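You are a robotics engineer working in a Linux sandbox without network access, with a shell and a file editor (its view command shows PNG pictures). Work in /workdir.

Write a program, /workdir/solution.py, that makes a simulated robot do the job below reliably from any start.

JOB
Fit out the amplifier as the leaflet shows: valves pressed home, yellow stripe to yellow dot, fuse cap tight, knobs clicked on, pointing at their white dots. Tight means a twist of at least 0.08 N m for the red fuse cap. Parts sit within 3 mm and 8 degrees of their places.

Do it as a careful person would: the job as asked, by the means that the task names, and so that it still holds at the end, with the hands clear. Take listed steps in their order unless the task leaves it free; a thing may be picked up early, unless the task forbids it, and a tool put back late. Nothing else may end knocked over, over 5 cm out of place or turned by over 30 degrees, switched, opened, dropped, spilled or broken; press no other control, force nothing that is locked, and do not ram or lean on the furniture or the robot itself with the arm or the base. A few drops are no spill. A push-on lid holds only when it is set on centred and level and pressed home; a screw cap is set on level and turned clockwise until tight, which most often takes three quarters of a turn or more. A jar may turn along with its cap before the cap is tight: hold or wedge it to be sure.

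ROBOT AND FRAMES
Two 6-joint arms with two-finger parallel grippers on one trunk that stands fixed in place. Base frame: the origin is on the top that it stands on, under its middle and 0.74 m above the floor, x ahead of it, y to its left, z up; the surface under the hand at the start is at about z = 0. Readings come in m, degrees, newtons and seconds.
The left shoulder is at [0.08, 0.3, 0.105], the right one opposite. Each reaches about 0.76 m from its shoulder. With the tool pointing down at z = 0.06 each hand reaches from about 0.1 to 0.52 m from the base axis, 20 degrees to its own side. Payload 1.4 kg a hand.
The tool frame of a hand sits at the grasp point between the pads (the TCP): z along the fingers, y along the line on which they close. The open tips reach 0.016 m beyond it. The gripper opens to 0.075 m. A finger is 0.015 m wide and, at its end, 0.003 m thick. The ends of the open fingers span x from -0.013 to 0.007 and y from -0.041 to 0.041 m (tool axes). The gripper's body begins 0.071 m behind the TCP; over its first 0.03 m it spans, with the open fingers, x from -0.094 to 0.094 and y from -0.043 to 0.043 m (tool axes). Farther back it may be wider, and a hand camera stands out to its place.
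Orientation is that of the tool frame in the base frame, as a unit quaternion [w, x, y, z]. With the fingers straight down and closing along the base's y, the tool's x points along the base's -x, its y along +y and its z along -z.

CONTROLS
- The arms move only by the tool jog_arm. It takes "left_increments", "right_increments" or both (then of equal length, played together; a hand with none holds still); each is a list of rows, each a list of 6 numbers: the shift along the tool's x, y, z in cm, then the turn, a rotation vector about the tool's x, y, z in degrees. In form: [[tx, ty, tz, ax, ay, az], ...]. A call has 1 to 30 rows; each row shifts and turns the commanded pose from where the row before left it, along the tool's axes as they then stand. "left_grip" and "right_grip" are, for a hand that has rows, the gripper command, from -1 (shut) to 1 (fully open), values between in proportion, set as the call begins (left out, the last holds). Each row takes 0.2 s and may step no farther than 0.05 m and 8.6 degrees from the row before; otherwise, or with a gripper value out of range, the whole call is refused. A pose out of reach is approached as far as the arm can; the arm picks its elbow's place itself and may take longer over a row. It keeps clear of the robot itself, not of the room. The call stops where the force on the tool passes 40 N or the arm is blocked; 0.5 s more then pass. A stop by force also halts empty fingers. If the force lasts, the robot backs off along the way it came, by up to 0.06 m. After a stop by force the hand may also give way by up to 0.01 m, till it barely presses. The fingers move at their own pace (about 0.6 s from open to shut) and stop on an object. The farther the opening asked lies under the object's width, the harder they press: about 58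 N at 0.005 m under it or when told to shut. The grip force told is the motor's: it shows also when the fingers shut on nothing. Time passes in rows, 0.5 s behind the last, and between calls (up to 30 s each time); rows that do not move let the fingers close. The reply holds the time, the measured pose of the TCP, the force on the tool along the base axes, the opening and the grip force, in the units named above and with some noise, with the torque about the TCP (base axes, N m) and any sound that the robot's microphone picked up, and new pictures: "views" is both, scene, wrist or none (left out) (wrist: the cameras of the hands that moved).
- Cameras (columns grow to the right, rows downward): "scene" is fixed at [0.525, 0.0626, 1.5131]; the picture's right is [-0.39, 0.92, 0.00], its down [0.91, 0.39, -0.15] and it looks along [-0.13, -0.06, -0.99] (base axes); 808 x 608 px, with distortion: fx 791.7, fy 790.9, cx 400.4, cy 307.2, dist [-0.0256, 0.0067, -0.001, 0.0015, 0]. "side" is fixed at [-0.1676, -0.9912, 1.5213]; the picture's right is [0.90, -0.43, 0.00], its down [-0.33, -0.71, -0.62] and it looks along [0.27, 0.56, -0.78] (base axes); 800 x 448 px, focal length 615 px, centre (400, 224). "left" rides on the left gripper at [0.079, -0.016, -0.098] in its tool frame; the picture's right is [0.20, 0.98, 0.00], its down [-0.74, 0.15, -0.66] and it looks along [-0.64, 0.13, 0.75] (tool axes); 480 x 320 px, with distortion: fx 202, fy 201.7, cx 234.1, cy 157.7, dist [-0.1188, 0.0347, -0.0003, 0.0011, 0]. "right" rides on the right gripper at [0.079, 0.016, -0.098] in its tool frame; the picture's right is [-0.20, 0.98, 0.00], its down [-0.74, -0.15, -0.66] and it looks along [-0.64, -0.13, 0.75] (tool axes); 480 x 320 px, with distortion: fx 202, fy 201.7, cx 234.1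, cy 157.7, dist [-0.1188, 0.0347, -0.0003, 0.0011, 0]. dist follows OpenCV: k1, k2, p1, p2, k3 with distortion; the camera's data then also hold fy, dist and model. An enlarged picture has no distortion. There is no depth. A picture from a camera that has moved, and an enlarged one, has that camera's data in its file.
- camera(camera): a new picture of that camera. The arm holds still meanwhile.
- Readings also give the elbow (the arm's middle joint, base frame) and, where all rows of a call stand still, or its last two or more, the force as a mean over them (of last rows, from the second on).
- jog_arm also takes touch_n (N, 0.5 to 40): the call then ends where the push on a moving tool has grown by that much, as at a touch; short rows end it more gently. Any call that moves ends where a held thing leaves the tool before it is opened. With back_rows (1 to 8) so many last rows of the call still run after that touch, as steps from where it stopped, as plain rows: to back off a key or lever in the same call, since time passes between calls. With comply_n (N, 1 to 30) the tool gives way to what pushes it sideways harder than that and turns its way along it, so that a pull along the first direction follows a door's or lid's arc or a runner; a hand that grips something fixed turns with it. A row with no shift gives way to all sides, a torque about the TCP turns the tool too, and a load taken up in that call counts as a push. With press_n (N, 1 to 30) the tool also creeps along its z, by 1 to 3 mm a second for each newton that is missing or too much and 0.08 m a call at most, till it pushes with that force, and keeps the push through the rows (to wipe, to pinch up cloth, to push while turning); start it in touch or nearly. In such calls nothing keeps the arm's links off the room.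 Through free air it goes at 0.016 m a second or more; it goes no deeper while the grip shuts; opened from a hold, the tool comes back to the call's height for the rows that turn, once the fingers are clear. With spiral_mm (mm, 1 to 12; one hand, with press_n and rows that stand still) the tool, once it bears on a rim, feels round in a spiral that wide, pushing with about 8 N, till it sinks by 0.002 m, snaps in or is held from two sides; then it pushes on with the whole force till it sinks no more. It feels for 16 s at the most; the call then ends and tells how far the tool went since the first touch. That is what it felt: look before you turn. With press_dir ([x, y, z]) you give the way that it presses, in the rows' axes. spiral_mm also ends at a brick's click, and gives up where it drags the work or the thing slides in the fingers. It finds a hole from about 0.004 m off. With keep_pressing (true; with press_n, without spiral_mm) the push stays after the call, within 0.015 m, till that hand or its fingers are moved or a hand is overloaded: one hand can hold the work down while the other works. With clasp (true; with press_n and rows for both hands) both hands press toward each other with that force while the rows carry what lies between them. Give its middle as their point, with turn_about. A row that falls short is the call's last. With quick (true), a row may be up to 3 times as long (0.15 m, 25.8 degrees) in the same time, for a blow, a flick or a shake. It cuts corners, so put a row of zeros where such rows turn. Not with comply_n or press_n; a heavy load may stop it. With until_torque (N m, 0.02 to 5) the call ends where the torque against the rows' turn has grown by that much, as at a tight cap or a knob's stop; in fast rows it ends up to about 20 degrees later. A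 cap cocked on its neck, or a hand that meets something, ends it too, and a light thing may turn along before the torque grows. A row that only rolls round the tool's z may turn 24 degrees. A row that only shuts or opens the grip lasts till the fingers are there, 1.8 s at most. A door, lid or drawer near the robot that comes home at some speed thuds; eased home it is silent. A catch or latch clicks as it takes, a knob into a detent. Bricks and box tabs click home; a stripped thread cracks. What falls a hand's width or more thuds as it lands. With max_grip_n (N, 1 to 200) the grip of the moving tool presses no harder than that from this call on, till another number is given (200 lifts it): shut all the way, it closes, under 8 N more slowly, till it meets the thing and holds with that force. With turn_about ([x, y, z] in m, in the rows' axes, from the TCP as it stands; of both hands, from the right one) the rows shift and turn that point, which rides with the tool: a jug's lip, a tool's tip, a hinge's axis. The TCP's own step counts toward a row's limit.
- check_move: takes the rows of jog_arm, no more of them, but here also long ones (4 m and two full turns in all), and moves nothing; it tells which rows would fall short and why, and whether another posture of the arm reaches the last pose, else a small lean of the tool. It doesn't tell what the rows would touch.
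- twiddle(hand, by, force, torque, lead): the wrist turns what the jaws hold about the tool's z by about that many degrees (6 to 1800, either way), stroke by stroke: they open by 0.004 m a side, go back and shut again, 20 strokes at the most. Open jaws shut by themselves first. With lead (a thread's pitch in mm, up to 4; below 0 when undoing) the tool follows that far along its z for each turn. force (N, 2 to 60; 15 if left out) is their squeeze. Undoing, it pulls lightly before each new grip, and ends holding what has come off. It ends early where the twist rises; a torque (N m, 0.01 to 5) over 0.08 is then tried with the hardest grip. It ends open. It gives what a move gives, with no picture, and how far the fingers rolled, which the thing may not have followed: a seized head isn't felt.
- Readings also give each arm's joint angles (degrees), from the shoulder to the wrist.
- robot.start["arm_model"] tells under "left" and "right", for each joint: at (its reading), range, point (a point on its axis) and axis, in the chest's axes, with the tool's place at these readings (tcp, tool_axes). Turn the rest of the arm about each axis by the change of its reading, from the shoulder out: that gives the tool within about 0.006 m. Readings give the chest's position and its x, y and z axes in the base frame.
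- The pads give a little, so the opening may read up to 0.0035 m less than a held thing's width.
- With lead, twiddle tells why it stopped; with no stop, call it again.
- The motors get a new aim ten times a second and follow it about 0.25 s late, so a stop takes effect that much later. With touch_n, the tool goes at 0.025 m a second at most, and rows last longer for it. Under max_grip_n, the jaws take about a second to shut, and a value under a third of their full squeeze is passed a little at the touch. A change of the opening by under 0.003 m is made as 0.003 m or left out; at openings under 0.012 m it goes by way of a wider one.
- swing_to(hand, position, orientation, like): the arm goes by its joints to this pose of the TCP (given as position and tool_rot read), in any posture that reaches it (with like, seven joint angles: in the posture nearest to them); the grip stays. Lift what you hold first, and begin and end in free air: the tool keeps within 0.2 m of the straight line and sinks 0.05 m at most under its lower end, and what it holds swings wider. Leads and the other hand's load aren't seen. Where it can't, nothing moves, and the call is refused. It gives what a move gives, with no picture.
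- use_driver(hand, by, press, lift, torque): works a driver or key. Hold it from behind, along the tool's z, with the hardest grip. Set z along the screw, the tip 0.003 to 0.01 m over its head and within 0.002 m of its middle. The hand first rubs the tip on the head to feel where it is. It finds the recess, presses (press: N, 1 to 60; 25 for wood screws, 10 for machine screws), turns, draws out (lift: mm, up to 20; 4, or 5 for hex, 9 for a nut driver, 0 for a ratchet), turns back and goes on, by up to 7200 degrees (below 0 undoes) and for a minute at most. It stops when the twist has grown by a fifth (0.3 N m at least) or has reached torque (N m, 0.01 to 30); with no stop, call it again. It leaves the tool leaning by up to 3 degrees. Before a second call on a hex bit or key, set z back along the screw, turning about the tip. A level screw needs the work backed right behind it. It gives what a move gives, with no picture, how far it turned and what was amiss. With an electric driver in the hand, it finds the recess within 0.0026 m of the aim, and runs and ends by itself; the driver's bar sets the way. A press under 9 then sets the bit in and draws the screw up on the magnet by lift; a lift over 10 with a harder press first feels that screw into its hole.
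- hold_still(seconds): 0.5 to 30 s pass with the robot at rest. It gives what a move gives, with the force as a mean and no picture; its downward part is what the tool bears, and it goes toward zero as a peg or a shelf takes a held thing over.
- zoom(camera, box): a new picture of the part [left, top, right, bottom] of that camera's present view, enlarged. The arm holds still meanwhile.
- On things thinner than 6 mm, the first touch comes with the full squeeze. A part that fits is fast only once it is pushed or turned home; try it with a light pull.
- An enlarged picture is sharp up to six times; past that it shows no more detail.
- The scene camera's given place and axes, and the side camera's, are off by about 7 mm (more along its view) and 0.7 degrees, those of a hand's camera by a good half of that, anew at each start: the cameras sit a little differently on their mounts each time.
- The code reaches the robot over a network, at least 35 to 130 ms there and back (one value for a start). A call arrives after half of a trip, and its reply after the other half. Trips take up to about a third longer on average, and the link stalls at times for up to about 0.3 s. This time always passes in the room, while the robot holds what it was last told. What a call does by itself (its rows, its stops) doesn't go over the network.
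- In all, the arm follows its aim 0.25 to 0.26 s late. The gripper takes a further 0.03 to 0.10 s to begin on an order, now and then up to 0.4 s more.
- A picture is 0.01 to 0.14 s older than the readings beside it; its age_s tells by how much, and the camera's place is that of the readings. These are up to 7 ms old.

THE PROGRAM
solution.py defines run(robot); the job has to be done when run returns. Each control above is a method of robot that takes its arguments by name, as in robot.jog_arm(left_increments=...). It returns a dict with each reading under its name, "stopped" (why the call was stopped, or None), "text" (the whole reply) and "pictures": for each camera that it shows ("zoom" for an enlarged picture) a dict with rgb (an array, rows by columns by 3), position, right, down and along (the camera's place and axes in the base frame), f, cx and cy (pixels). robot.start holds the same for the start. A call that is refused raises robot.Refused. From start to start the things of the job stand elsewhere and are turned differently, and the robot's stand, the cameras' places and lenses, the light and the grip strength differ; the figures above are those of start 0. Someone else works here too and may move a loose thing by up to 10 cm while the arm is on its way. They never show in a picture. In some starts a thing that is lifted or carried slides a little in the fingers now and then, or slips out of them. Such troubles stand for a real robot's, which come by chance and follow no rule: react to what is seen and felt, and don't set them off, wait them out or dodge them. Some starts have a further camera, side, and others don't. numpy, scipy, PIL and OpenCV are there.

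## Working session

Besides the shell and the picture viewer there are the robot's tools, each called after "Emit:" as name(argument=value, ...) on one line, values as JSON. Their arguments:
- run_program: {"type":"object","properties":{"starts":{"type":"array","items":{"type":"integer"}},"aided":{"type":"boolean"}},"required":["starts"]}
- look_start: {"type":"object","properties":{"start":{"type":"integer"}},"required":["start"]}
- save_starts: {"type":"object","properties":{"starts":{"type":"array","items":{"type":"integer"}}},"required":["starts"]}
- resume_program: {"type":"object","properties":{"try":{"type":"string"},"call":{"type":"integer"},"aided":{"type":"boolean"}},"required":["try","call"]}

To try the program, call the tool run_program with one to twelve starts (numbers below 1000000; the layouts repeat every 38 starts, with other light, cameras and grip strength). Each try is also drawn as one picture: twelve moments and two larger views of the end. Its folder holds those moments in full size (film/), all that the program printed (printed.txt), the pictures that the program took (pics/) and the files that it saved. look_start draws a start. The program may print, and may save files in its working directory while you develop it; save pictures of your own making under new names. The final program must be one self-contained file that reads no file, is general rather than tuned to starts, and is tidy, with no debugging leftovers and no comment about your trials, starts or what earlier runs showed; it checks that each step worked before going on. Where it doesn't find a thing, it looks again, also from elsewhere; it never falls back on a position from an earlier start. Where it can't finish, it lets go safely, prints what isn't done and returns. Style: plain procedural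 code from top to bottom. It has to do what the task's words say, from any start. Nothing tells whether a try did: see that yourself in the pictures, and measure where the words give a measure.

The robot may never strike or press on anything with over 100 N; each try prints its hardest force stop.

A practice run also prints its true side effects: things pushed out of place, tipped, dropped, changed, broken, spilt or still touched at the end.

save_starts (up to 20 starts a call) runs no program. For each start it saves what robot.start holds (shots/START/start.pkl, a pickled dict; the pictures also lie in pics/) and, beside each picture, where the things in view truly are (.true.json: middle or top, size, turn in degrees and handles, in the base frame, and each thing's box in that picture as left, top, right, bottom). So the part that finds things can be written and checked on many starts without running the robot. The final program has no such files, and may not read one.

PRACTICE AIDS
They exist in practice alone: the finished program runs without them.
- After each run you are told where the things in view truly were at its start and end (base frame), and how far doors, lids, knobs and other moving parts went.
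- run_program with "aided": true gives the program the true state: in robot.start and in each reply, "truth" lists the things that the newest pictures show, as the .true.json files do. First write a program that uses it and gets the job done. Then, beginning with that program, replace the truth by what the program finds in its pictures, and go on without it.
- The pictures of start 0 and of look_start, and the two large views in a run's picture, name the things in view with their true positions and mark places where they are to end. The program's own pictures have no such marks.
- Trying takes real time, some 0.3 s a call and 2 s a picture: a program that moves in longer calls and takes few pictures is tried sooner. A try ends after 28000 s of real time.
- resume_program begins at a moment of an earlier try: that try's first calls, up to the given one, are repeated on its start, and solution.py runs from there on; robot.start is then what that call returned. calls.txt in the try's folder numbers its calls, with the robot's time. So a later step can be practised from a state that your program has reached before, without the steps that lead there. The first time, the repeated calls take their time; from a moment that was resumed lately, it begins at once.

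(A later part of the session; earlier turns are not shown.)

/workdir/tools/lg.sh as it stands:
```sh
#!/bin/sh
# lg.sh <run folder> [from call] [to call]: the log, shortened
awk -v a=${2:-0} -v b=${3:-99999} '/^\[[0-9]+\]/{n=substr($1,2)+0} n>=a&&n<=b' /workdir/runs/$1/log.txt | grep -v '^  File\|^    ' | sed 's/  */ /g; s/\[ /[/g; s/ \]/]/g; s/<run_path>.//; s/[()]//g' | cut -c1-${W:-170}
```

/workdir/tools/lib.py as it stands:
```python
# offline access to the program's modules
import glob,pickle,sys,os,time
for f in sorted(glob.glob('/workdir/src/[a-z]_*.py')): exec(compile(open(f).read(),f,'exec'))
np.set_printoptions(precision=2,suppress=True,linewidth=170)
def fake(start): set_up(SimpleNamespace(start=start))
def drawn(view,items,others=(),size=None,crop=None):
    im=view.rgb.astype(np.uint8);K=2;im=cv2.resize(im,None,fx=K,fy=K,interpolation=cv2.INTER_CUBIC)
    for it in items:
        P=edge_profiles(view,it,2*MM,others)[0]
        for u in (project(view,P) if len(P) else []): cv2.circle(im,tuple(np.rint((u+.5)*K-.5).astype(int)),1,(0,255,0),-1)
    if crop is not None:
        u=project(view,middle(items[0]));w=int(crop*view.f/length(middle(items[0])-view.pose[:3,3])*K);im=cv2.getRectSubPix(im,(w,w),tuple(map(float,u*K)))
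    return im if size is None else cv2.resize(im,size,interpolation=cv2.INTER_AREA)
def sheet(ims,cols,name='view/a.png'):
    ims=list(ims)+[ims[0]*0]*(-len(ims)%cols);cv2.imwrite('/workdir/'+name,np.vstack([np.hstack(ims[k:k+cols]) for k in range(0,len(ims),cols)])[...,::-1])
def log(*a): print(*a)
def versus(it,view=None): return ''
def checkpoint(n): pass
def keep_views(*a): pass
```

Emit:
run_program(starts=[43,73,50,54,53,67,62,63,64,65,66,70], aided=true)

```text
start 43: the program did not end by itself; ended at 139 s after 127 calls; force stops 0; side effects: none; picture: runs/043_start43/film.png
truly, at the start (base frame, m): amplifier chassis middle [0.385, 0.14, 0.052], turned -90.0 degrees; screening can middle [0.196, 0.129, 0.04], turned 9.0 degrees; screening can middle [0.277, -0.238, 0.04], turned 83.0 degrees; cartridge fuse middle [0.408, -0.201, 0.02], turned -70.0 degrees; tall valve middle [0.184, 0.526, 0.015], turned -177.0 degrees; tall valve middle [0.349, 0.361, 0.057], turned -87.0 degrees; tall valve middle [0.449, 0.537, 0.015], turned 60.0 degrees; tall valve middle [0.569, 0.297, 0.015], turned 156.0 degrees; fat valve middle [0.419, 0.364, 0.062], turned -87.0 degrees; short valve middle [0.279, 0.358, 0.041], turned -87.0 degrees; short valve middle [0.426, -0.117, 0.016], turned 59.0 degrees; red fuse cap middle [0.24, -0.133, 0.013], turned -145.0 degrees; cream knob middle [0.202, -0.001, 0.009], turned -88.0 degrees; cream knob middle [0.156, -0.067, 0.009], turned -7.0 degrees; cream knob middle [0.102, -0.035, 0.009], turned -111.0 degrees; large valve block middle [0.348, 0.394, 0.009], turned -87.0 degrees
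truly, at the end (base frame, m): amplifier chassis middle [0.385, 0.14, 0.052], turned -90.0 degrees; screening can middle [0.196, 0.129, 0.04], turned 9.0 degrees; screening can middle [0.277, -0.238, 0.04], turned 83.0 degrees; tall valve middle [0.184, 0.526, 0.015], turned -177.0 degrees; tall valve middle [0.349, 0.361, 0.057], turned -87.0 degrees; tall valve middle [0.449, 0.537, 0.015], turned 60.0 degrees; tall valve middle [0.569, 0.297, 0.015], turned 156.0 degrees; fat valve middle [0.419, 0.364, 0.062], turned -87.0 degrees; short valve middle [0.279, 0.358, 0.041], turned -87.0 degrees; short valve middle [0.426, -0.117, 0.016], turned 59.0 degrees; red fuse cap middle [0.24, -0.133, 0.013], turned -145.0 degrees; cream knob middle [0.202, -0.001, 0.009], turned -88.0 degrees; cream knob middle [0.156, -0.067, 0.009], turned -7.0 degrees; cream knob middle [0.102, -0.035, 0.009], turned -111.0 degrees

start 73: the program ran to its end; ended at 2111 s after 1177 calls; force stops 0; side effects: none; picture: runs/043_start73/film.png
truly, at the start (base frame, m): amplifier chassis middle [0.31, -0.163, 0.052], turned 1.0 degrees; screening can middle [0.231, -0.356, 0.04], turned 11.0 degrees; screening can middle [0.056, -0.45, 0.04], turned -9.0 degrees; cartridge fuse middle [0.362, -0.391, 0.02], turned -84.0 degrees; tall valve middle [0.274, 0.212, 0.015], turned 76.0 degrees; tall valve middle [0.31, 0.019, 0.057], turned -90.0 degrees; tall valve middle [0.31, 0.085, 0.057], turned -90.0 degrees; tall valve middle [0.364, 0.15, 0.015], turned 85.0 degrees; fat valve middle [0.499, 0.042, 0.023], turned 118.0 degrees; short valve middle [0.236, -0.029, 0.032], turned -18.0 degrees; short valve middle [0.403, -0.337, 0.016], turned 44.0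 degrees; red fuse cap middle [0.119, -0.444, 0.013], turned 171.0 degrees; cream knob middle [0.293, -0.427, 0.009], turned -99.0 degrees; cream knob middle [0.168, -0.369, 0.009], turned -122.0 degrees; cream knob middle [0.28, -0.502, 0.009], turned 149.0 degrees; black key middle [0.366, 0.309, 0.017], turned -90.0 degrees
truly, at the end (base frame, m): amplifier chassis middle [0.31, -0.163, 0.052], turned 1.0 degrees; screening can middle [0.188, -0.223, 0.092], turned 57.0 degrees; screening can middle [0.252, -0.221, 0.092], turned 47.0 degrees; tall valve middle [0.36, -0.155, 0.105], turned -1.0 degrees; tall valve middle [0.186, -0.159, 0.105], turned 1.0 degrees; tall valve middle [0.244, -0.157, 0.105], turned 0.0 degrees; tall valve middle [0.302, -0.157, 0.105], turned -2.0 degrees; fat valve middle [0.428, -0.152, 0.111], turned -1.0 degrees; short valve middle [0.188, -0.224, 0.089], turned 2.0 degrees; short valve middle [0.252, -0.222, 0.089], turned 4.0 degrees; red fuse cap middle [0.308, -0.22, 0.076], turned 179.0 degrees; cream knob middle [0.397, -0.218, 0.065], turned 3.0 degrees; cream knob middle [0.438, -0.217, 0.065], turned 1.0 degrees; cream knob middle [0.356, -0.219, 0.065], turned 1.0 degrees; brass thumb nut middle [0.162, 0.47, 0.008], turned -90.0 degrees; key stop rail middle [0.16, 0.64, 0.007], turned -90.0 degrees

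start 50: the program ran to its end; ended at 1860 s after 1002 calls; force stops 0; side effects: none; picture: runs/043_start50/film.png
truly, at the start (base frame, m): amplifier chassis middle [0.476, 0.043, 0.052], turned -173.0 degrees; screening can middle [0.231, -0.066, 0.04], turned -78.0 degrees; screening can middle [0.166, -0.077, 0.04], turned 171.0 degrees; cartridge fuse middle [0.447, -0.311, 0.02], turned -75.0 degrees; tall valve middle [0.188, 0.298, 0.015], turned 72.0 degrees; tall valve middle [0.36, 0.219, 0.057], turned -90.0 degrees; tall valve middle [0.491, 0.387, 0.015], turned -70.0 degrees; tall valve middle [0.539, 0.297, 0.015], turned -95.0 degrees; fat valve middle [0.43, 0.219, 0.062], turned -90.0 degrees; short valve middle [0.29, 0.219, 0.041], turned -90.0 degrees; short valve middle [0.404, -0.152, 0.016], turned 86.0 degrees; red fuse cap middle [0.225, -0.256, 0.013], turned 13.0 degrees; cream knob middle [0.28, -0.162, 0.009], turned 25.0 degrees; cream knob middle [0.33, -0.136, 0.009], turned -149.0 degrees; cream knob middle [0.256, -0.34, 0.009], turned 122.0 degrees; large valve block middle [0.36, 0.252, 0.009], turned -90.0 degrees
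truly, at the end (base frame, m): amplifier chassis middle [0.476, 0.043, 0.052], turned -173.0 degrees; screening can middle [0.591, 0.114, 0.092], turned 23.0 degrees; screening can middle [0.528, 0.107, 0.092], turned -46.0 degrees; tall valve middle [0.427, 0.029, 0.105], turned -173.0 degrees; tall valve middle [0.6, 0.05, 0.105], turned -172.0 degrees; tall valve middle [0.542, 0.042, 0.105], turned -171.0 degrees; tall valve middle [0.485, 0.035, 0.105], turned -171.0 degrees; fat valve middle [0.36, 0.02, 0.111], turned -174.0 degrees; short valve middle [0.592, 0.114, 0.089], turned -173.0 degrees; short valve middle [0.528, 0.107, 0.089], turned -172.0 degrees; red fuse cap middle [0.473, 0.1, 0.076], turned 84.0 degrees; cream knob middle [0.384, 0.089, 0.065], turned -173.0 degrees; cream knob middle [0.344, 0.084, 0.065], turned -172.0 degrees; cream knob middle [0.425, 0.094, 0.065], turned -174.0 degrees

start 54: the program ran to its end; ended at 1868 s after 995 calls; force stops 1, the hardest at 40 N; side effects: none; picture: runs/043_start54/film.png
truly, at the start (base frame, m): amplifier chassis middle [0.317, 0.062, 0.052], turned -173.0 degrees; screening can middle [0.097, -0.149, 0.04], turned -11.0 degrees; screening can middle [0.506, -0.194, 0.04], turned 4.0 degrees; cartridge fuse middle [0.426, -0.222, 0.02], turned -77.0 degrees; tall valve middle [0.219, 0.433, 0.015], turned 72.0 degrees; tall valve middle [0.352, 0.254, 0.057], turned -90.0 degrees; tall valve middle [0.376, 0.43, 0.015], turned 133.0 degrees; tall valve middle [0.602, 0.353, 0.015], turned 127.0 degrees; fat valve middle [0.58, 0.187, 0.023], turned 158.0 degrees; short valve middle [0.282, 0.254, 0.041], turned -90.0 degrees; short valve middle [0.413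, -0.163, 0.041], turned -77.0 degrees; red fuse cap middle [0.312, -0.3, 0.013], turned -4.0 degrees; cream knob middle [0.261, -0.182, 0.009], turned 120.0 degrees; cream knob middle [0.088, -0.054, 0.009], turned -37.0 degrees; cream knob middle [0.237, -0.243, 0.009], turned 97.0 degrees; large valve block middle [0.352, 0.287, 0.009], turned -90.0 degrees
truly, at the end (base frame, m): amplifier chassis middle [0.317, 0.062, 0.052], turned -173.0 degrees; screening can middle [0.432, 0.134, 0.092], turned 141.0 degrees; screening can middle [0.369, 0.127, 0.092], turned -75.0 degrees; tall valve middle [0.325, 0.057, 0.105], turned -173.0 degrees; tall valve middle [0.441, 0.07, 0.105], turned -173.0 degrees; tall valve middle [0.383, 0.064, 0.105], turned -175.0 degrees; tall valve middle [0.268, 0.048, 0.105], turned -173.0 degrees; fat valve middle [0.201, 0.039, 0.111], turned -174.0 degrees; short valve middle [0.369, 0.126, 0.089], turned -173.0 degrees; short valve middle [0.432, 0.134, 0.089], turned -174.0 degrees; red fuse cap middle [0.313, 0.119, 0.076], turned 158.0 degrees; cream knob middle [0.266, 0.113, 0.065], turned -173.0 degrees; cream knob middle [0.225, 0.108, 0.065], turned -174.0 degrees; cream knob middle [0.184, 0.103, 0.065], turned -173.0 degrees; brass thumb nut middle [0.212, 0.72, 0.008], turned -90.0 degrees

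start 53: the program ran to its end; ended at 2728 s after 1643 calls; force stops 1, the hardest at 40 N; side effects: none; picture: runs/043_start53/film.png
truly, at the start (base frame, m): amplifier chassis middle [0.5, 0.193, 0.052], turned 180.0 degrees; screening can middle [0.247, 0.085, 0.04], turned 150.0 degrees; screening can middle [0.486, -0.229, 0.04], turned 103.0 degrees; cartridge fuse middle [0.384, -0.106, 0.02], turned -120.0 degrees; tall valve middle [0.238, 0.512, 0.015], turned -52.0 degrees; tall valve middle [0.339, 0.368, 0.057], turned -90.0 degrees; tall valve middle [0.512, 0.533, 0.015], turned -149.0 degrees; tall valve middle [0.628, 0.412, 0.015], turned 58.0 degrees; fat valve middle [0.538, 0.361, 0.023], turned -47.0 degrees; short valve middle [0.269, 0.367, 0.041], turned -90.0 degrees; short valve middle [0.504, -0.112, 0.016], turned 3.0 degrees; red fuse cap middle [0.262, -0.068, 0.013], turned 97.0 degrees; cream knob middle [0.314, -0.039, 0.009], turned 49.0 degrees; cream knob middle [0.184, 0.105, 0.009], turned -96.0 degrees; cream knob middle [0.207, -0.108, 0.009], turned 176.0 degrees; large valve block middle [0.339, 0.401, 0.009], turned -90.0 degrees
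truly, at the end (base frame, m): amplifier chassis middle [0.5, 0.193, 0.052], turned 180.0 degrees; screening can middle [0.561, 0.249, 0.092], turned 155.0 degrees; screening can middle [0.624, 0.249, 0.092], turned 137.0 degrees; tall valve middle [0.566, 0.184, 0.105], turned -178.0 degrees; tall valve middle [0.624, 0.184, 0.105], turned -178.0 degrees; tall valve middle [0.45, 0.186, 0.105], turned -180.0 degrees; tall valve middle [0.508, 0.184, 0.105], turned -178.0 degrees; fat valve middle [0.382, 0.186, 0.111], turned -180.0 degrees; short valve middle [0.625, 0.25, 0.089], turned -177.0 degrees; short valve middle [0.561, 0.25, 0.089], turned 179.0 degrees; red fuse cap middle [0.505, 0.25, 0.076], turned 162.0 degrees; cream knob middle [0.457, 0.25, 0.065], turned 173.0 degrees; cream knob middle [0.375, 0.251, 0.065], turned 179.0 degrees; cream knob middle [0.416, 0.25, 0.065], turned -179.0 degrees

start 67: the program ran to its end; ended at 1996 s after 1039 calls; force stops 0; side effects: none; picture: runs/043_start67/film.png
truly, at the start (base frame, m): amplifier chassis middle [0.395, 0.045, 0.052], turned -85.0 degrees; screening can middle [0.209, -0.334, 0.04], turned -78.0 degrees; screening can middle [0.489, -0.213, 0.04], turned 11.0 degrees; cartridge fuse middle [0.414, -0.258, 0.02], turned -96.0 degrees; tall valve middle [0.29, 0.335, 0.057], turned -90.0 degrees; tall valve middle [0.36, 0.269, 0.057], turned -90.0 degrees; tall valve middle [0.36, 0.335, 0.057], turned -90.0 degrees; tall valve middle [0.351, 0.404, 0.015], turned 74.0 degrees; fat valve middle [0.625, 0.207, 0.023], turned 42.0 degrees; short valve middle [0.29, 0.269, 0.041], turned -90.0 degrees; short valve middle [0.342, -0.147, 0.016], turned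 -58.0 degrees; red fuse cap middle [0.207, -0.25, 0.013], turned -127.0 degrees; cream knob middle [0.231, -0.12, 0.009], turned -34.0 degrees; cream knob middle [0.072, -0.044, 0.009], turned 137.0 degrees; cream knob middle [0.205, -0.197, 0.009], turned 134.0 degrees; large valve block middle [0.36, 0.302, 0.009], turned -90.0 degrees
truly, at the end (base frame, m): amplifier chassis middle [0.395, 0.045, 0.052], turned -85.0 degrees; screening can middle [0.328, 0.163, 0.092], turned -145.0 degrees; screening can middle [0.333, 0.1, 0.092], turned 16.0 degrees; tall valve middle [0.402, 0.054, 0.105], turned -84.0 degrees; tall valve middle [0.392, 0.169, 0.105], turned -86.0 degrees; tall valve middle [0.396, 0.111, 0.105], turned -84.0 degrees; tall valve middle [0.407, -0.004, 0.105], turned -83.0 degrees; fat valve middle [0.413, -0.072, 0.111], turned -84.0 degrees; short valve middle [0.327, 0.163, 0.089], turned -85.0 degrees; short valve middle [0.333, 0.099, 0.089], turned -84.0 degrees; red fuse cap middle [0.338, 0.044, 0.076], turned 41.0 degrees; cream knob middle [0.343, -0.004, 0.065], turned -85.0 degrees; cream knob middle [0.35, -0.086, 0.065], turned -85.0 degrees; cream knob middle [0.346, -0.045, 0.065], turned -85.0 degrees; brass thumb nut middle [0.212, 0.72, 0.008], turned -90.0 degrees

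start 62: the program ran to its end; ended at 1801 s after 1088 calls; force stops 0; side effects: none; picture: runs/043_start62/film.png
truly, at the start (base frame, m): amplifier chassis middle [0.318, 0.167, 0.052], turned -164.0 degrees; screening can middle [0.381, -0.121, 0.04], turned -21.0 degrees; screening can middle [0.108, -0.117, 0.04], turned -82.0 degrees; cartridge fuse middle [0.482, -0.186, 0.02], turned -79.0 degrees; tall valve middle [0.269, 0.444, 0.057], turned -88.0 degrees; tall valve middle [0.341, 0.38, 0.057], turned -88.0 degrees; tall valve middle [0.323, 0.538, 0.015], turned 57.0 degrees; tall valve middle [0.506, 0.532, 0.015], turned 163.0 degrees; fat valve middle [0.572, 0.302, 0.023], turned -14.0 degrees; short valve middle [0.271, 0.378, 0.041], turned -88.0 degrees; short valve middle [0.478, -0.042, 0.016], turned -30.0 degrees; red fuse cap middle [0.35, -0.04, 0.013], turned 119.0 degrees; cream knob middle [0.295, -0.085, 0.009], turned -50.0 degrees; cream knob middle [0.224, -0.062, 0.009], turned -139.0 degrees; cream knob middle [0.181, -0.137, 0.009], turned 124.0 degrees; small valve block middle [0.476, -0.153, 0.009], turned -79.0 degrees
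truly, at the end (base frame, m): amplifier chassis middle [0.318, 0.167, 0.052], turned -164.0 degrees; screening can middle [0.422, 0.256, 0.092], turned 30.0 degrees; screening can middle [0.361, 0.239, 0.092], turned -39.0 degrees; tall valve middle [0.384, 0.177, 0.105], turned -164.0 degrees; tall valve middle [0.44, 0.194, 0.105], turned -164.0 degrees; tall valve middle [0.328, 0.161, 0.105], turned -164.0 degrees; tall valve middle [0.272, 0.147, 0.105], turned -163.0 degrees; fat valve middle [0.207, 0.126, 0.111], turned -164.0 degrees; short valve middle [0.422, 0.256, 0.089], turned -164.0 degrees; short valve middle [0.361, 0.239, 0.089], turned -165.0 degrees; red fuse cap middle [0.307, 0.223, 0.076], turned 134.0 degrees; cream knob middle [0.221, 0.199, 0.065], turned -163.0 degrees; cream knob middle [0.261, 0.21, 0.065], turned -163.0 degrees; cream knob middle [0.182, 0.188, 0.065], turned -170.0 degrees

start 63: the program ran to its end; ended at 3011 s after 2034 calls; force stops 0; side effects: none; picture: runs/043_start63/film.png
truly, at the start (base frame, m): amplifier chassis middle [0.336, 0.142, 0.052], turned 168.0 degrees; screening can middle [0.07, -0.058, 0.04], turned -84.0 degrees; screening can middle [0.116, -0.166, 0.04], turned 73.0 degrees; cartridge fuse middle [0.427, -0.156, 0.02], turned -94.0 degrees; tall valve middle [0.262, 0.506, 0.015], turned -133.0 degrees; tall valve middle [0.36, 0.369, 0.057], turned -90.0 degrees; tall valve middle [0.36, 0.435, 0.057], turned -90.0 degrees; tall valve middle [0.421, 0.552, 0.015], turned 93.0 degrees; fat valve middle [0.553, 0.391, 0.023], turned -140.0 degrees; short valve middle [0.283, 0.311, 0.016], turned -101.0 degrees; short valve middle [0.493, -0.074, 0.016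], turned -25.0 degrees; red fuse cap middle [0.181, -0.075, 0.013], turned -17.0 degrees; cream knob middle [0.277, -0.034, 0.009], turned -97.0 degrees; cream knob middle [0.122, 0.078, 0.009], turned -172.0 degrees; cream knob middle [0.355, -0.195, 0.009], turned -93.0 degrees; large valve block middle [0.36, 0.402, 0.009], turned -90.0 degrees
truly, at the end (base frame, m): amplifier chassis middle [0.336, 0.142, 0.052], turned 168.0 degrees; screening can middle [0.07, -0.058, 0.04], turned -84.0 degrees; screening can middle [0.116, -0.166, 0.04], turned 73.0 degrees; tall valve middle [0.286, 0.145, 0.105], turned 168.0 degrees; tall valve middle [0.399, 0.121, 0.105], turned 168.0 degrees; tall valve middle [0.456, 0.109, 0.105], turned 168.0 degrees; tall valve middle [0.343, 0.133, 0.105], turned 168.0 degrees; fat valve middle [0.22, 0.164, 0.112], turned 176.0 degrees; short valve middle [0.283, 0.311, 0.016], turned -101.0 degrees; short valve middle [0.492, -0.074, 0.016], turned -26.0 degrees; red fuse cap middle [0.181, -0.075, 0.013], turned -17.0 degrees; cream knob middle [0.277, -0.034, 0.009], turned -97.0 degrees; cream knob middle [0.122, 0.078, 0.009], turned -172.0 degrees; cream knob middle [0.355, -0.195, 0.009], turned -93.0 degrees; large valve block middle [0.36, 0.402, 0.009], turned -90.0 degrees; white f key middle [0.39, 0.616, 0.011], turned -90.0 degrees
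^^^^^^^^^^^^^^^^^^^^^^^^^^^^^^^^^^^^^^^^^^^^^^^^^
  File "solution.py", line 2394, in call
    if S.reply['t'] > LIMIT if hasattr(S, 'reply') else 0: raise RuntimeError('time limit')
                                                           ^^^^^^^^^^^^^^^^^^^^^^^^^^^^^^^^
RuntimeError: time limit

start 64: the program ran to its end; ended at 1906 s after 1057 calls; force stops 1, the hardest at 40 N; side effects: none; picture: runs/043_start64/film.png
truly, at the start (base frame, m): amplifier chassis middle [0.321, 0.083, 0.052], turned -174.0 degrees; screening can middle [0.088, 0.016, 0.04], turned -77.0 degrees; screening can middle [0.154, -0.202, 0.04], turned 176.0 degrees; cartridge fuse middle [0.4, -0.232, 0.02], turned -62.0 degrees; tall valve middle [0.354, 0.503, 0.016], turned -108.0 degrees; tall valve middle [0.481, 0.278, 0.057], turned -97.0 degrees; tall valve middle [0.25, 0.283, 0.016], turned 75.0 degrees; tall valve middle [0.418, 0.497, 0.016], turned 26.0 degrees; fat valve middle [0.593, 0.218, 0.021], turned -48.0 degrees; short valve middle [0.411, 0.287, 0.041], turned -97.0 degrees; short valve middle [0.465, -0.153, 0.016], turned 165.0 degrees; red fuse cap middle [0.228, -0.301, 0.013], turned 96.0 degrees; cream knob middle [0.328, -0.084, 0.009], turned -139.0 degrees; cream knob middle [0.16, -0.083, 0.009], turned -111.0 degrees; cream knob middle [0.105, -0.072, 0.009], turned 64.0 degrees; large valve block middle [0.485, 0.311, 0.009], turned -97.0 degrees
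truly, at the end (base frame, m): amplifier chassis middle [0.321, 0.083, 0.052], turned -174.0 degrees; screening can middle [0.375, 0.146, 0.092], turned -38.0 degrees; screening can middle [0.438, 0.153, 0.092], turned -99.0 degrees; tall valve middle [0.387, 0.082, 0.105], turned -172.0 degrees; tall valve middle [0.445, 0.088, 0.105], turned -172.0 degrees; tall valve middle [0.272, 0.07, 0.105], turned -175.0 degrees; tall valve middle [0.33, 0.076, 0.105], turned -175.0 degrees; fat valve middle [0.204, 0.062, 0.111], turned -173.0 degrees; short valve middle [0.438, 0.152, 0.089], turned -174.0 degrees; short valve middle [0.375, 0.146, 0.089], turned -173.0 degrees; red fuse cap middle [0.319, 0.14, 0.076], turned -10.0 degrees; cream knob middle [0.19, 0.126, 0.065], turned -175.0 degrees; cream knob middle [0.271, 0.135, 0.065], turned -173.0 degrees; cream knob middle [0.23, 0.13, 0.065], turned -174.0 degrees

start 65: the program ran to its end; ended at 2130 s after 1084 calls; force stops 0; side effects: none; picture: runs/043_start65/film.png
truly, at the start (base frame, m): amplifier chassis middle [0.347, 0.136, 0.052], turned -91.0 degrees; screening can middle [0.151, 0.1, 0.04], turned 41.0 degrees; screening can middle [0.305, -0.277, 0.04], turned -65.0 degrees; cartridge fuse middle [0.41, -0.138, 0.02], turned -77.0 degrees; tall valve middle [0.084, 0.461, 0.015], turned -90.0 degrees; tall valve middle [0.31, 0.369, 0.057], turned -90.0 degrees; tall valve middle [0.16, 0.467, 0.016], turned 75.0 degrees; tall valve middle [0.483, 0.433, 0.016], turned 107.0 degrees; fat valve middle [0.534, 0.351, 0.023], turned -37.0 degrees; short valve middle [0.24, 0.369, 0.041], turned -90.0 degrees; short valve middle [0.29, -0.127, 0.016], turned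 21.0 degrees; red fuse cap middle [0.346, -0.221, 0.013], turned 84.0 degrees; cream knob middle [0.2, 0.012, 0.009], turned -77.0 degrees; cream knob middle [0.177, -0.035, 0.009], turned 24.0 degrees; cream knob middle [0.135, -0.087, 0.009], turned -51.0 degrees; large valve block middle [0.31, 0.402, 0.009], turned -90.0 degrees
truly, at the end (base frame, m): amplifier chassis middle [0.347, 0.136, 0.052], turned -91.0 degrees; screening can middle [0.292, 0.26, 0.092], turned 154.0 degrees; screening can middle [0.291, 0.197, 0.092], turned 14.0 degrees; tall valve middle [0.356, 0.202, 0.105], turned -89.0 degrees; tall valve middle [0.356, 0.26, 0.105], turned -90.0 degrees; tall valve middle [0.354, 0.144, 0.105], turned -92.0 degrees; tall valve middle [0.353, 0.086, 0.105], turned -89.0 degrees; fat valve middle [0.353, 0.018, 0.111], turned -92.0 degrees; short valve middle [0.292, 0.261, 0.089], turned -90.0 degrees; short valve middle [0.291, 0.197, 0.089], turned -92.0 degrees; red fuse cap middle [0.29, 0.141, 0.076], turned -177.0 degrees; cream knob middle [0.289, 0.011, 0.065], turned -90.0 degrees; cream knob middle [0.289, 0.052, 0.065], turned -91.0 degrees; cream knob middle [0.29, 0.093, 0.065], turned -91.0 degrees; large valve block middle [0.31, 0.402, 0.009], turned -90.0 degrees; brass thumb nut middle [0.162, 0.82, 0.008], turned -90.0 degrees

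start 66: the program ran to its end; ended at 3001 s after 1477 calls; force stops 0; side effects: none; picture: runs/043_start66/film.png
truly, at the start (base frame, m): amplifier chassis middle [0.391, 0.051, 0.052], turned -90.0 degrees; screening can middle [0.384, -0.355, 0.04], turned 111.0 degrees; screening can middle [0.053, -0.14, 0.04], turned 26.0 degrees; cartridge fuse middle [0.467, -0.27, 0.02], turned -100.0 degrees; tall valve middle [0.183, 0.368, 0.015], turned -111.0 degrees; tall valve middle [0.36, 0.269, 0.057], turned -90.0 degrees; tall valve middle [0.304, 0.419, 0.015], turned 12.0 degrees; tall valve middle [0.465, 0.41, 0.015], turned 14.0 degrees; fat valve middle [0.552, 0.293, 0.023], turned -176.0 degrees; short valve middle [0.29, 0.269, 0.041], turned -90.0 degrees; short valve middle [0.373, -0.192, 0.016], turned -125.0 degrees; red fuse cap middle [0.131, -0.226, 0.013], turned -51.0 degrees; cream knob middle [0.277, -0.163, 0.009], turned -61.0 degrees; cream knob middle [0.192, -0.106, 0.009], turned -34.0 degrees; cream knob middle [0.313, -0.294, 0.009], turned 5.0 degrees; small valve block middle [0.472, -0.237, 0.009], turned -100.0 degrees
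truly, at the end (base frame, m): amplifier chassis middle [0.391, 0.051, 0.052], turned -90.0 degrees; screening can middle [0.333, 0.175, 0.092], turned -164.0 degrees; screening can middle [0.335, 0.111, 0.092], turned -160.0 degrees; cartridge fuse middle [0.486, -0.211, 0.021], turned -45.0 degrees; tall valve middle [0.398, 0.059, 0.105], turned -89.0 degrees; tall valve middle [0.398, 0.175, 0.105], turned -89.0 degrees; tall valve middle [0.398, 0.117, 0.105], turned -90.0 degrees; tall valve middle [0.398, 0.001, 0.105], turned -90.0 degrees; fat valve middle [0.398, -0.067, 0.111], turned -90.0 degrees; short valve middle [0.333, 0.175, 0.089], turned -89.0 degrees; short valve middle [0.334, 0.111, 0.089], turned -90.0 degrees; red fuse cap middle [0.131, -0.226, 0.013], turned -51.0 degrees; cream knob middle [0.277, -0.163, 0.009], turned -61.0 degrees; cream knob middle [0.192, -0.106, 0.009], turned -34.0 degrees; cream knob middle [0.313, -0.294, 0.009], turned 5.0 degrees; small valve block middle [0.472, -0.237, 0.009], turned -100.0 degrees
)) for v in np.r_[middle - half, middle + half]])
  File "solution.py", line 2394, in call
    if S.reply['t'] > LIMIT if hasattr(S, 'reply') else 0: raise RuntimeError('time limit')
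                                                           ^^^^^^^^^^^^^^^^^^^^^^^^^^^^^^^^
RuntimeError: time limit

start 70: the program ran to its end; ended at 1906 s after 1090 calls; force stops 1, the hardest at 40 N; side effects: none; picture: runs/043_start70/film.png
truly, at the start (base frame, m): amplifier chassis middle [0.361, 0.056, 0.052], turned -92.0 degrees; screening can middle [0.176, -0.289, 0.04], turned -102.0 degrees; screening can middle [0.146, 0.032, 0.04], turned -148.0 degrees; cartridge fuse middle [0.445, -0.282, 0.02], turned -74.0 degrees; tall valve middle [0.237, 0.471, 0.015], turned 87.0 degrees; tall valve middle [0.36, 0.269, 0.057], turned -90.0 degrees; tall valve middle [0.383, 0.43, 0.015], turned 14.0 degrees; tall valve middle [0.497, 0.416, 0.015], turned -143.0 degrees; fat valve middle [0.43, 0.269, 0.062], turned -90.0 degrees; short valve middle [0.29, 0.269, 0.041], turned -90.0 degrees; short valve middle [0.381, -0.269, 0.016], turned 124.0 degrees; red fuse cap middle [0.229, -0.189, 0.013], turned 3.0 degrees; cream knob middle [0.348, -0.195, 0.009], turned -18.0 degrees; cream knob middle [0.154, -0.108, 0.009], turned -146.0 degrees; cream knob middle [0.17, -0.167, 0.009], turned -110.0 degrees; large valve block middle [0.36, 0.302, 0.009], turned -90.0 degrees
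truly, at the end (base frame, m): amplifier chassis middle [0.361, 0.056, 0.052], turned -92.0 degrees; screening can middle [0.306, 0.118, 0.092], turned -24.0 degrees; screening can middle [0.307, 0.183, 0.092], turned -120.0 degrees; tall valve middle [0.369, 0.064, 0.105], turned -92.0 degrees; tall valve middle [0.372, 0.18, 0.105], turned -93.0 degrees; tall valve middle [0.37, 0.122, 0.105], turned -90.0 degrees; tall valve middle [0.367, 0.006, 0.105], turned -92.0 degrees; fat valve middle [0.365, -0.062, 0.111], turned -91.0 degrees; short valve middle [0.308, 0.182, 0.089], turned -92.0 degrees; short valve middle [0.306, 0.118, 0.089], turned -93.0 degrees; red fuse cap middle [0.304, 0.062, 0.076], turned 30.0 degrees; cream knob middle [0.301, -0.027, 0.065], turned -91.0 degrees; cream knob middle [0.302, 0.014, 0.065], turned -93.0 degrees; cream knob middle [0.3, -0.068, 0.065], turned -92.0 degrees; brass thumb nut middle [0.212, 0.72, 0.008], turned -90.0 degrees
```

```bash
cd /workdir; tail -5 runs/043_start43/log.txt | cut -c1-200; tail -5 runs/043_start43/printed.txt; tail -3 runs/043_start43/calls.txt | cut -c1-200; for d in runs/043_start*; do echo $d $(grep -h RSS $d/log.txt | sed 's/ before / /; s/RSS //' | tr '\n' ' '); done
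```

```text
[37]   resync right [-0.   0.8 -0.8  0.2  0.1  0.2] [ 0.1  0.5 -0.5  0.3  0.2  0.2]
125 138.7 s zoom
126 138.9 s zoom
127 139.1 s zoom
runs/043_start43
runs/043_start50 [121] 416 scan
runs/043_start53 [124] 426 scan
runs/043_start54 [101] 354 scan
runs/043_start62 [88] 254 inspect
runs/043_start63 [90] 261 scan
runs/043_start64 [124] 514 scan
runs/043_start65 [112] 419 scan
runs/043_start66 [96] 292 scan
runs/043_start67
runs/043_start70 [124] 421 scan
runs/043_start73 [126] 453 scan
```

```bash
cd /workdir; tools/brief.sh 043_start63 | cut -c1-330 | tail -60
```

```text
 scan:s- i:ta4.57e i:ta2.57e i:ta1.63e i:ta1.65e i:fa2.65u i:sh3.68u i:kn1.54e i:kn1.59e i:sh4.62u i:ca1.65u i:ca1.75u i:fu1.63u i:ca1.68u i:kn1.59e
150 tall l c0.2 L0e g10/38 t274 r.57 h.62 >z66 g8 h.69 f-0.4 T1 s9 s9 OK.72 dz0.4 sp-0.
184 tall l c0.0 L0e g0/38 t345 r.55 h.68 >z66 g1 h.63 f-0.1 T2 s9 s9 OK.53 dz1. sp0.
221 tall l c8.8 L94e g120/9 t414 r.72 h.71 >z19.1 L92 g119 h.72 i:ta2.55r
252 tall r c5.1 L89r g56/66 t513 r.70 h.71 >z18 g57 h.72 b.38 T1 i:ta1.65r
282 tall l c1.1 L0r g32/66 t589 r.65 h.60 >z18 g31 h.64 b.39 T1 i:ta1.68e
317 tall l c0.1 L0e g0/52 t661 r.60 h.68 >z66 g1 h.67 f-0.3 T1 s9 s9 OK.56 dz1.5 sp-0.
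358 tall l c4.2 L92e g56/38 t734 r.69 h.72 >z18 g55 h.78 b.56 T1 i:ta1.64e
385 tall l c0.0 L0e g0/52 t799 r.49 h.64 >z66 g1 h.70 f-0.7 T1 s9 s9 OK.53 dz2. sp0.
426 fat l c3.5 L97u g56/57 t867 r.46 h.53 >z18 g57 h.54 b.20 T1 i:fa1.57e
455 fat l c0.1 L0e g10/56 t919 r.49 h.54 >z66 g8 h.56 f-0.4 T1 s9 s9 OK.48 dz3.7 sp-0. i:fa3.32e
   505 again [-1.2 0.4 0.6 -0. -0. -0.] scan:s-fa
   814 SETBACK no fat valve can be reached scan:s-fa scan:l- i:fa2.18u scan:l-fa
   1360 SETBACK no fat valve can be reached scan:s-fa scan:l- i:fa2.20u scan:l-fa scan:s-fa
   2008 SETBACK no fat valve can be reached scan:s-fa
   2035 Traceback most recent call last:
RuntimeError: time limit
   2035 END t 3011.30 cpu 586.48 rss 290 {'jog_arm': 629, 1432, 'zoom': 1361, 1344, 'swing_to': 44, 34}
```

```bash
cd /workdir; W=190 tools/lg.sh 043_start63 455 506; tools/brief.sh 043_start66 | cut -c1-420 | tail -42
```

```text
[455] inspect fat 1 [0.32, 0.29, 0.57] 0.57 exact 1.0, 0.51, -40 | err [0.4 1.6 0.5] lean 0/0 spin -0
[455] === leg fat left cost 0.1 at [43.7 36.9 6.9] lean 0 exact tilt 10 h 56 open 58 t 919
[458] reach fat left 0.49 [0.6 -1.5 0.] | err [1. 0.1 0.5] lean 0/0 spin -0
[469] hold 0.54 0.54 apart 0.4 moved [-1.3 0. 0.2] [-0.4 -1.7 0.1] w 42.5 | err [-0.1 1.2 0.2] lean 1/1 spin 0
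[469] spin exact 1.0, 0.45, 0
[469] put fat [221.9 160.5 66.] lean 0 tilt 8
[472] hold 0.56 0.57 apart 2.7 moved [-1.7 0.3 0.2] [-0.8 -1.9 0.2] w 42.5 | err [-0.8 1.2 -0.1] lean 0/2 spin -0
[472] spin exact 1.0, 0.45, 2
[480] felt [-0.4 -0.2 -0.4] [-0.5, 0.7, 6.2]
[480] change [0. -0. -0.1] -0.84
[484] tap 13 [0. 0.] [-0.5 -1.6 10.7] [0.7, -0.6, 3.3]
[485] sink 9 8 [-0.5 -0.5 6.4] [-0.6, 0.2, 4.6] 
[486] sink 5 9 [-0.6 -0.6 5.7] [1.2, 0.2, 8.1] 
[487] sink 5 3 [0.3 -0.1 6.1] [0.2, -0.1, 2.3] 
[487] key 11 0.17 -0.02
[488] sink 5 3 [-0.5 -0.6 6.] [-0.3, -0.6, 2.4] 
[488] key -11 1.21 0.14
[489] sink 5 9 [-0.2 -0.2 5.8] [0.1, 1.2, 6.8] 
[491] relaxed 20 False [0.2 -0.3 4.3] [0.3 -0.8 0.]
[493] relaxed 25 True [-0.5 -0.4 0.9] [0.5 -0.9 -0.]
[497] seated 0.48 [0.7 0. 3.7 -0. -0. -0.] False | err [0.5 3.4 3.2] lean 0/3 spin -0
[505] inspect fat 3 [0.32] 0.32 exact 0.2, 0.33, -79 | err [-0.3 1.6 0.1] lean 0/3 spin -0
[505] again [-1.2 0.4 0.6 -0. -0. -0.]
 scan:s-ca i:ta4.65u i:ta3.63u i:ta2.56e i:sh1.70e i:ta1.73e i:fa2.63e i:kn1.59e i:ca1.66u i:kn1.64e i:sh2.66r i:ca1.79u i:fu1.60u i:kn1.62e scan:s-ca scan:r- i:ca1.53u
202 tall l c0.0 L0e g0/38 t372 r.63 h.73 >z66 g1 h.74 f-0.7 T1 s9 s9 OK.65 dz1.2 sp0.
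237 tall l c5.0 L92u g67/52 t440 r.65 h.67 >z18 g68 h.56 b.23 T1 i:ta3.63u
265 tall l c3.1 L0u g0/38 t502 r.69 h.71 >z18 g1 h.69 b.64 T1 i:ta2.63u
298 tall l c3.1 L0u g0/38 t576 r.69 h.70 >z18 g1 h.74 b.47 T1 i:ta1.70e
325 tall l c0.1 L0e g10/52 t635 r.67 h.52 >z66 g7 h.53 f9. h.63 T5 s9 s9
   375 SETBACK the tall valve does not snap home scan:s- >z18 g2 h.59 b.62 T20
   414 SETBACK the tall valve does not go in scan:s- >z18 g4 h.60 b.52 T20
   454 SETBACK the tall valve does not go in scan:s- >z17.1 L17 g3 h.56 i:ta2.19e
475 tall l c5.3 L90u g67/54 t995 r.72 h.73 >z18 g68 h.72 b.41 T1 i:ta2.63u
501 tall l c3.1 L0u g0/38 t1067 r.66 h.71 >z18 g1 h.72 hhanged >z18 g1 h.73 b.56 T1 i:ta1.70e
533 tall l c0.1 L0e g10/38 t1130 r.51 h.70 >z66 g10 h.75 f-1.2 T1 s9 s9 OK.58 dz1.1 sp0.
573 tall l c8.7 L91e g105/10 t1206 r.76 h.70 >z19.1 L92 g106 h.67 i:ta2.66e
595 tall l c5.0 L91e g45/38 t1278 r.66 h.58 >z18 g44 h.54 b.76 T1 i:ta1.58r
623 tall l c0.7 L0r g10/38 t1342 r.65 h.73 >z18 g9 h.70 b.51 T1
645 tall l c0.1 L0e g10/38 t1382 r.52 h.70 >z66 g10 h.74 f-0.9 T1 s9 s9 OK.58 dz1.1 sp0. scan:s- i:ta2.55u
716 tall l c4.2 L90u g56/66 t1496 r.71 h.74 >z18 g56 h.76 b.19 T1 i:ta4.50u
750 tall l c3.3 L0u g0/38 t1571 r.63 h.70 >z18 g1 h.72 b.46 T1 i:ta1.70e
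782 tall l c0.4 L0e g20/38 t1631 r.68 h.63 >z66 g18 h.57 f-1.1 T3 s9 s9 OK.64 dz-0.2 sp0.
827 fat l c5.1 L96e g67/57 t1714 r.68 h.67 >z18 g68 h.69 b.45 T1 i:fa2.50r
864 fat r c1.1 L0r g20/56 t1791 r.53 h.52 >z66 g18 h.56 f-1.1 T1 s9 s9 OK.52 dz1. sp0.
906 short l c0.1 L0e g10/38 t1870 r.54 h.67 >z66 g9 h.71 f-1. T1 s9 s9 OK.56 dz2.1 sp-0.
943 short r c8.3 L96r g78/12 t1941 r.70 h.67 >z21.2 L97 g78 h.69 i:sh2.60e
969 short l c4.9 L94e g45/41 t2006 r.66 h.53 >z18 g45 h.50 b.68 T1 i:sh1.66e
1010 short l c0.1 L0e g0/38 t2088 r.62 h.70 >z66 g1 h.71 f-1. T1 s9 s9 OK.71 dz1.6 sp0.
1048 can r c2.2 L0u g45/52 t2157 r.44 h.51 >z52 g45 h.56 T2 OK.67 dz0.7
1078 can l c0.5 L0u g20/52 t2211 r.71 h.55 >z52 g21 h.71 T2 OK.78 dz1.4
1114 fuse r c1.5 L0u g10/32 t2277 r.69 h.43 >z56 g10
   1129 !! jog_arm stopped in row 6 right hand: the held thing left the tool; the commanded pose is now the measured one None
   1130 SETBACK the right arm stopped: stopped in row 6 right hand: the held thing left the tool; the commanded pose is now the measured o
   1131 LOST fuse scan:s-fu scan:r- i:fu2.24u scan:r- i:fu2.23u scan:l-fu scan:s-fu scan:r- i:fu2.26u scan:r-fu
   1351 SETBACK no fuse can be reached scan:s-fu scan:r- i:fu2.26u scan:r-fu scan:s- i:fu2.27u scan:s-fu
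   1478 Traceback most recent call last:
RuntimeError: time limit
   1478 END t 3000.60 cpu 289.27 rss 292 {'jog_arm': 987, 2149, 'zoom': 460, 579, 'swing_to': 30, 24}
```

```bash
cd /workdir; sed -n 1,84p src/d_cameras.py
```

```text
# ---------------------------------------------------------------- cameras

def stated_pose(picture):
    axes = np.stack([picture["right"], picture["down"], picture["along"]], 1)
    pose = shift(picture["position"])
    pose[:3, :3] = Rotation.from_matrix(axes).as_matrix()
    return pose


def hand_camera(hand, joints, errors=None):
    errors = S.arm[hand].errors if errors is None else errors
    return true_frames(hand, joints, errors)[6] @ S.arm[hand].mount @ from_vector(errors[3])


def camera_pose(camera):
    return S.scene_pose if camera == "scene" else hand_camera(camera, S.arm[camera].joints)


def raw_pixels(camera, pose, points):
    """Where points fall in a camera's plain, distorted picture."""
    lens = S.lens[camera]
    local = carry(inverse(pose), points)
    flat = local[..., :2] / np.maximum(local[..., 2:], 1e-3)
    square = np.minimum((flat ** 2).sum(-1, keepdims=True), 3.0)
    k1, k2 = lens.get("dist", (0, 0))[:2]
    return flat * (1 + k1 * square + k2 * square ** 2) * lens["f"] + [lens["cx"], lens["cy"]]


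def picture_size(camera):
    return np.array(S.lens[camera]["rgb"].shape[1::-1])


def in_frame(camera, pose, points, border=10):
    pixels = raw_pixels(camera, pose, points)
    return ((pixels > border) & (pixels < picture_size(camera) - border)).all(-1)


def around(points, border):
    """Points that enclose the given ones with a border."""
    return (np.atleast_2d(points)[:, None] + border * np.vstack([np.eye(3), -np.eye(3)])).reshape(-1, 3)


def look(camera, points=None):
    """An undistorted picture that is enlarged to just show these points."""
    size = picture_size(camera)
    middle, half = size / 2, size / 2
    if points is not None:
        pixels = np.clip(raw_pixels(camera, camera_pose(camera), points), 0, size)
        half = half * np.clip(((np.ptp(pixels, axis=0) + 6) / size).max(), 1 / 6, 1)
        middle = np.clip((pixels.min(0) + pixels.max(0)) / 2, half, size - half)
    picture = S.robot.zoom(camera=camera, box=[int(round(v)) for v in np.r_[middle - half, middle + half]])
    return as_view(camera, picture["pictures"]["zoom"])


def as_view(camera, picture):
    view = SimpleNamespace(camera=camera, rgb=np.uint8(picture["rgb"]), f=picture["f"],
                           centre=np.array([picture["cx"], picture["cy"]]) - 0.5, pose=S.scene_pose,
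                           size=np.array(picture["rgb"].shape[1::-1]), colours={})
    if camera != "scene":
        view.joints = nominal_joints(camera, stated_pose(picture) @ inverse(S.arm[camera].mount))[0]
        view.pose = hand_camera(camera, view.joints)
    view.robot = robot_balls(view)
    return view


def project(view, points, pose=None):
    local = carry(inverse(view.pose if pose is None else pose), points)
    return local[..., :2] / np.maximum(local[..., 2:], 1e-3) * view.f + view.centre


def sample(view, points, image=None):
    """The picture's values at world points (..., 3); NaN outside the picture."""
    image = view.rgb if image is None else image
    pixels = np.clip(project(view, points.reshape(-1, 3)), -9, 9999).astype(np.float32)
    padded = np.resize(pixels, (len(pixels) // 1000 + 1, 1000, 2))
    values = cv2.remap(image, padded, None, cv2.INTER_LINEAR).reshape((-1,) + image.shape[2:])[:len(pixels)]
    values = values.astype(np.float32)
    values[(pixels[:, 0] < 0) | (pixels[:, 1] < 0) | (pixels[:, 0] > view.size[0] - 1) | (pixels[:, 1] > view.size[1] - 1)] = np.nan
    return values.reshape(points.shape[:-1] + image.shape[2:])


def plane_points(pose, half, step):
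```

```bash
cd /workdir; W=170 tools/lg.sh 043_start66 326 392 | grep -v "tap 14" | head -50; W=170 tools/lg.sh 043_start66 392 414 | tail -4; grep -h "seated" runs/04[23]_start*/log.txt | grep -o "lean [0-9]*/[0-9]*" | sort | uniq -c; cat tools/hist.py
```

```text
[328] reach tall left 0.67 [-1.2 -0.1 -0.] | err [-0.5 0.1 -0.] lean 0/0 spin -0
[339] hold 0.52 0.63 apart 15.6 moved [-5.4 0.6 0.8] [-0.2 -2.8 -0.] w 27.0 | err [2.8 -1.4 11.4] lean 2/1 spin 1
[339] spin exact 0.37, 0.49, -4
[339] put tall [393.7 109.4 66.] lean 0 tilt 7
[341] resync left [-0.2 1.1 -0.8 0.7 0.2 -0.1] [-0.2 0.7 -0.3 0.3 0.2 -0.1]
[342] hold 0.53 0.67 apart 7.9 moved [-7.5 0.5 1.] [0.1 -4.8 -0.] w 27.0 | err [3.8 -1.5 10.5] lean 3/2 spin 1
[342] spin exact 0.22, 0.47, -5
[350] felt [-1.5 -0.4 9.] [1.9, -0.9, 14.2]
[350] change [1.8 0. -9.5] -0.84
[352] hold 0.63 0.65 apart 4.3 moved [-5.1 2.4 -0.8] [-1.6 -7. -0.2] w 27.0 | err [5.8 -0.3 1.4] lean 5/6 spin 1
[352] spin exact 0.09, 0.36, -2
[360] tap 13 [0. 0.] [2.7 -1.3 14.2] [0.6, -0.2, 6.6]
[361] tap 13 [0. 0.] [1.2 0.2 13.8] [0.3, -0.5, 7.4]
[362] tap 13 [-0.5 0.] [0.3 -0. 13.8] [-0.2, -0.2, 4.9]
[363] tap 13 [-1. 0.] [0.8 -0.1 14.] [0.7, -0.2, 6.9]
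[364] tap 13 [-1.5 0.] [-3.4 1.6 3.] [-1.0, 1.2, -0.1]
[365] sink 5 9 [0.9 1.2 2.2] [0.4, -0.8, 9.5] 
[366] sink 5 3 [-0.9 1.4 3.] [-0.1, -0.9, 2.9] 
[366] key 25 0.61 -0.02
[367] sink 5 9 [-2. -0.5 2.1] [0.2, -0.2, 7.5] 
[369] relaxed 20 False [-2.8 0.8 3.4] [2.7 3.6 0.3]
[371] relaxed 25 False [-3.2 1.7 3.1] [2.6 3.8 0.3]
[373] relaxed 30 False [-3.7 0.9 3.3] [2.3 3.8 0.3]
[375] relaxed 35 False [-4. 1.9 3.1] [2.2 3.8 0.3]
[375] SETBACK the tall valve does not snap home
[386] scan scene missing []
[386] put tall [426.3 327.2 18.] lean 0 tilt 2
[388] hold 0.59 0.58 apart 10.4 moved [-3.1 2.2 0.] [-1.5 -1.2 0.] w 27.0 | err [1.7 9.9 0.8] lean 6/12 spin 2
[388] spin exact 0.3, 0.45, -2
[389] block 0.62 0.64 [-0.4 0.7 -0.] | err [-1.1 0.3 -0.] lean 0/0
[411] tap 14 [-7. 0.] [-7. -1.8 14.] [1.3, 0.3, 3.8]
[412] tap 14 [3. -8.] [3.8 -6.4 14.5] [0.6, 1.1, 4.6]
[413] tap 14 [4. 1.] [4.5 -0.5 14.3] [1.1, -0.2, 3.7]
[414] SETBACK the tall valve does not go in
    168 lean 0/0
     73 lean 0/1
     26 lean 0/2
      4 lean 0/3
      1 lean 0/90
# hist.py <run folder> [name part]: when the true places of things changed
import pickle,glob,re
exec(open('/workdir/tools/lib.py').read())
last={};want=sys.argv[2] if len(sys.argv)>2 else ''
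for f in sorted(glob.glob(f'runs/{sys.argv[1]}/v/*.pkl'),key=lambda f:int(re.findall(r'\d+',f)[-1])):
    T=pickle.load(open(f,'rb'))[4]
    for t in T or []:
        if want not in t['name']: continue
        k=t['name'];c=np.array(t['centre']);seen=last.setdefault(k,[])
        if not any(length(c-p)<.003 and abs(t['tilt']-q)<4 for p,q in seen):
            seen.append((c,t['tilt']));print(re.findall(r'\d+',f)[-1],k,np.round(c*1000).astype(int),round(t['tilt']),round(t['yaw']))
```

```bash
cd /workdir; for d in runs/04[0-3]_start*; do n=$(grep -c "=== leg" $d/log.txt); s=$(grep -h "SLID" $d/log.txt | wc -l); l=$(grep -h "LOST" $d/log.txt | awk '{print $3}' | tr '\n' ','); f=$(grep -h "felt" $d/log.txt | sed 's/.*felt \[\([^]]*\)\].*/\1/' | awk '$3>4||$3<-4' | wc -l); g=$(grep -h "gone" $d/log.txt | wc -l);  [ $n -gt 0 ] && echo "$(basename $d) legs $n slid $s bigfelt $f gone $g lost $l"; done
```

```text
042_start43 legs 2 slid 0 bigfelt 0 gone 0 lost 
042_start48 legs 23 slid 0 bigfelt 0 gone 0 lost 
042_start50 legs 20 slid 1 bigfelt 0 gone 0 lost 
042_start51 legs 23 slid 0 bigfelt 0 gone 0 lost 
042_start52 legs 19 slid 0 bigfelt 1 gone 0 lost 
042_start53 legs 23 slid 0 bigfelt 0 gone 0 lost 
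042_start54 legs 17 slid 1 bigfelt 0 gone 0 lost 
042_start56 legs 22 slid 0 bigfelt 0 gone 1 lost 
042_start60 legs 22 slid 0 bigfelt 0 gone 0 lost tall,
042_start67 legs 23 slid 2 bigfelt 0 gone 2 lost fat,
042_start69 legs 19 slid 0 bigfelt 0 gone 0 lost 
043_start50 legs 20 slid 1 bigfelt 0 gone 0 lost 
043_start53 legs 24 slid 0 bigfelt 0 gone 0 lost 
043_start54 legs 20 slid 0 bigfelt 0 gone 0 lost 
043_start62 legs 23 slid 0 bigfelt 1 gone 0 lost 
043_start63 legs 10 slid 0 bigfelt 0 gone 0 lost 
043_start64 legs 21 slid 0 bigfelt 0 gone 0 lost 
043_start65 legs 24 slid 0 bigfelt 0 gone 0 lost 
043_start66 legs 24 slid 0 bigfelt 1 gone 0 lost fuse,
043_start67 legs 21 slid 0 bigfelt 0 gone 1 lost 
043_start70 legs 20 slid 0 bigfelt 0 gone 0 lost 
043_start73 legs 22 slid 0 bigfelt 0 gone 0 lost 
```

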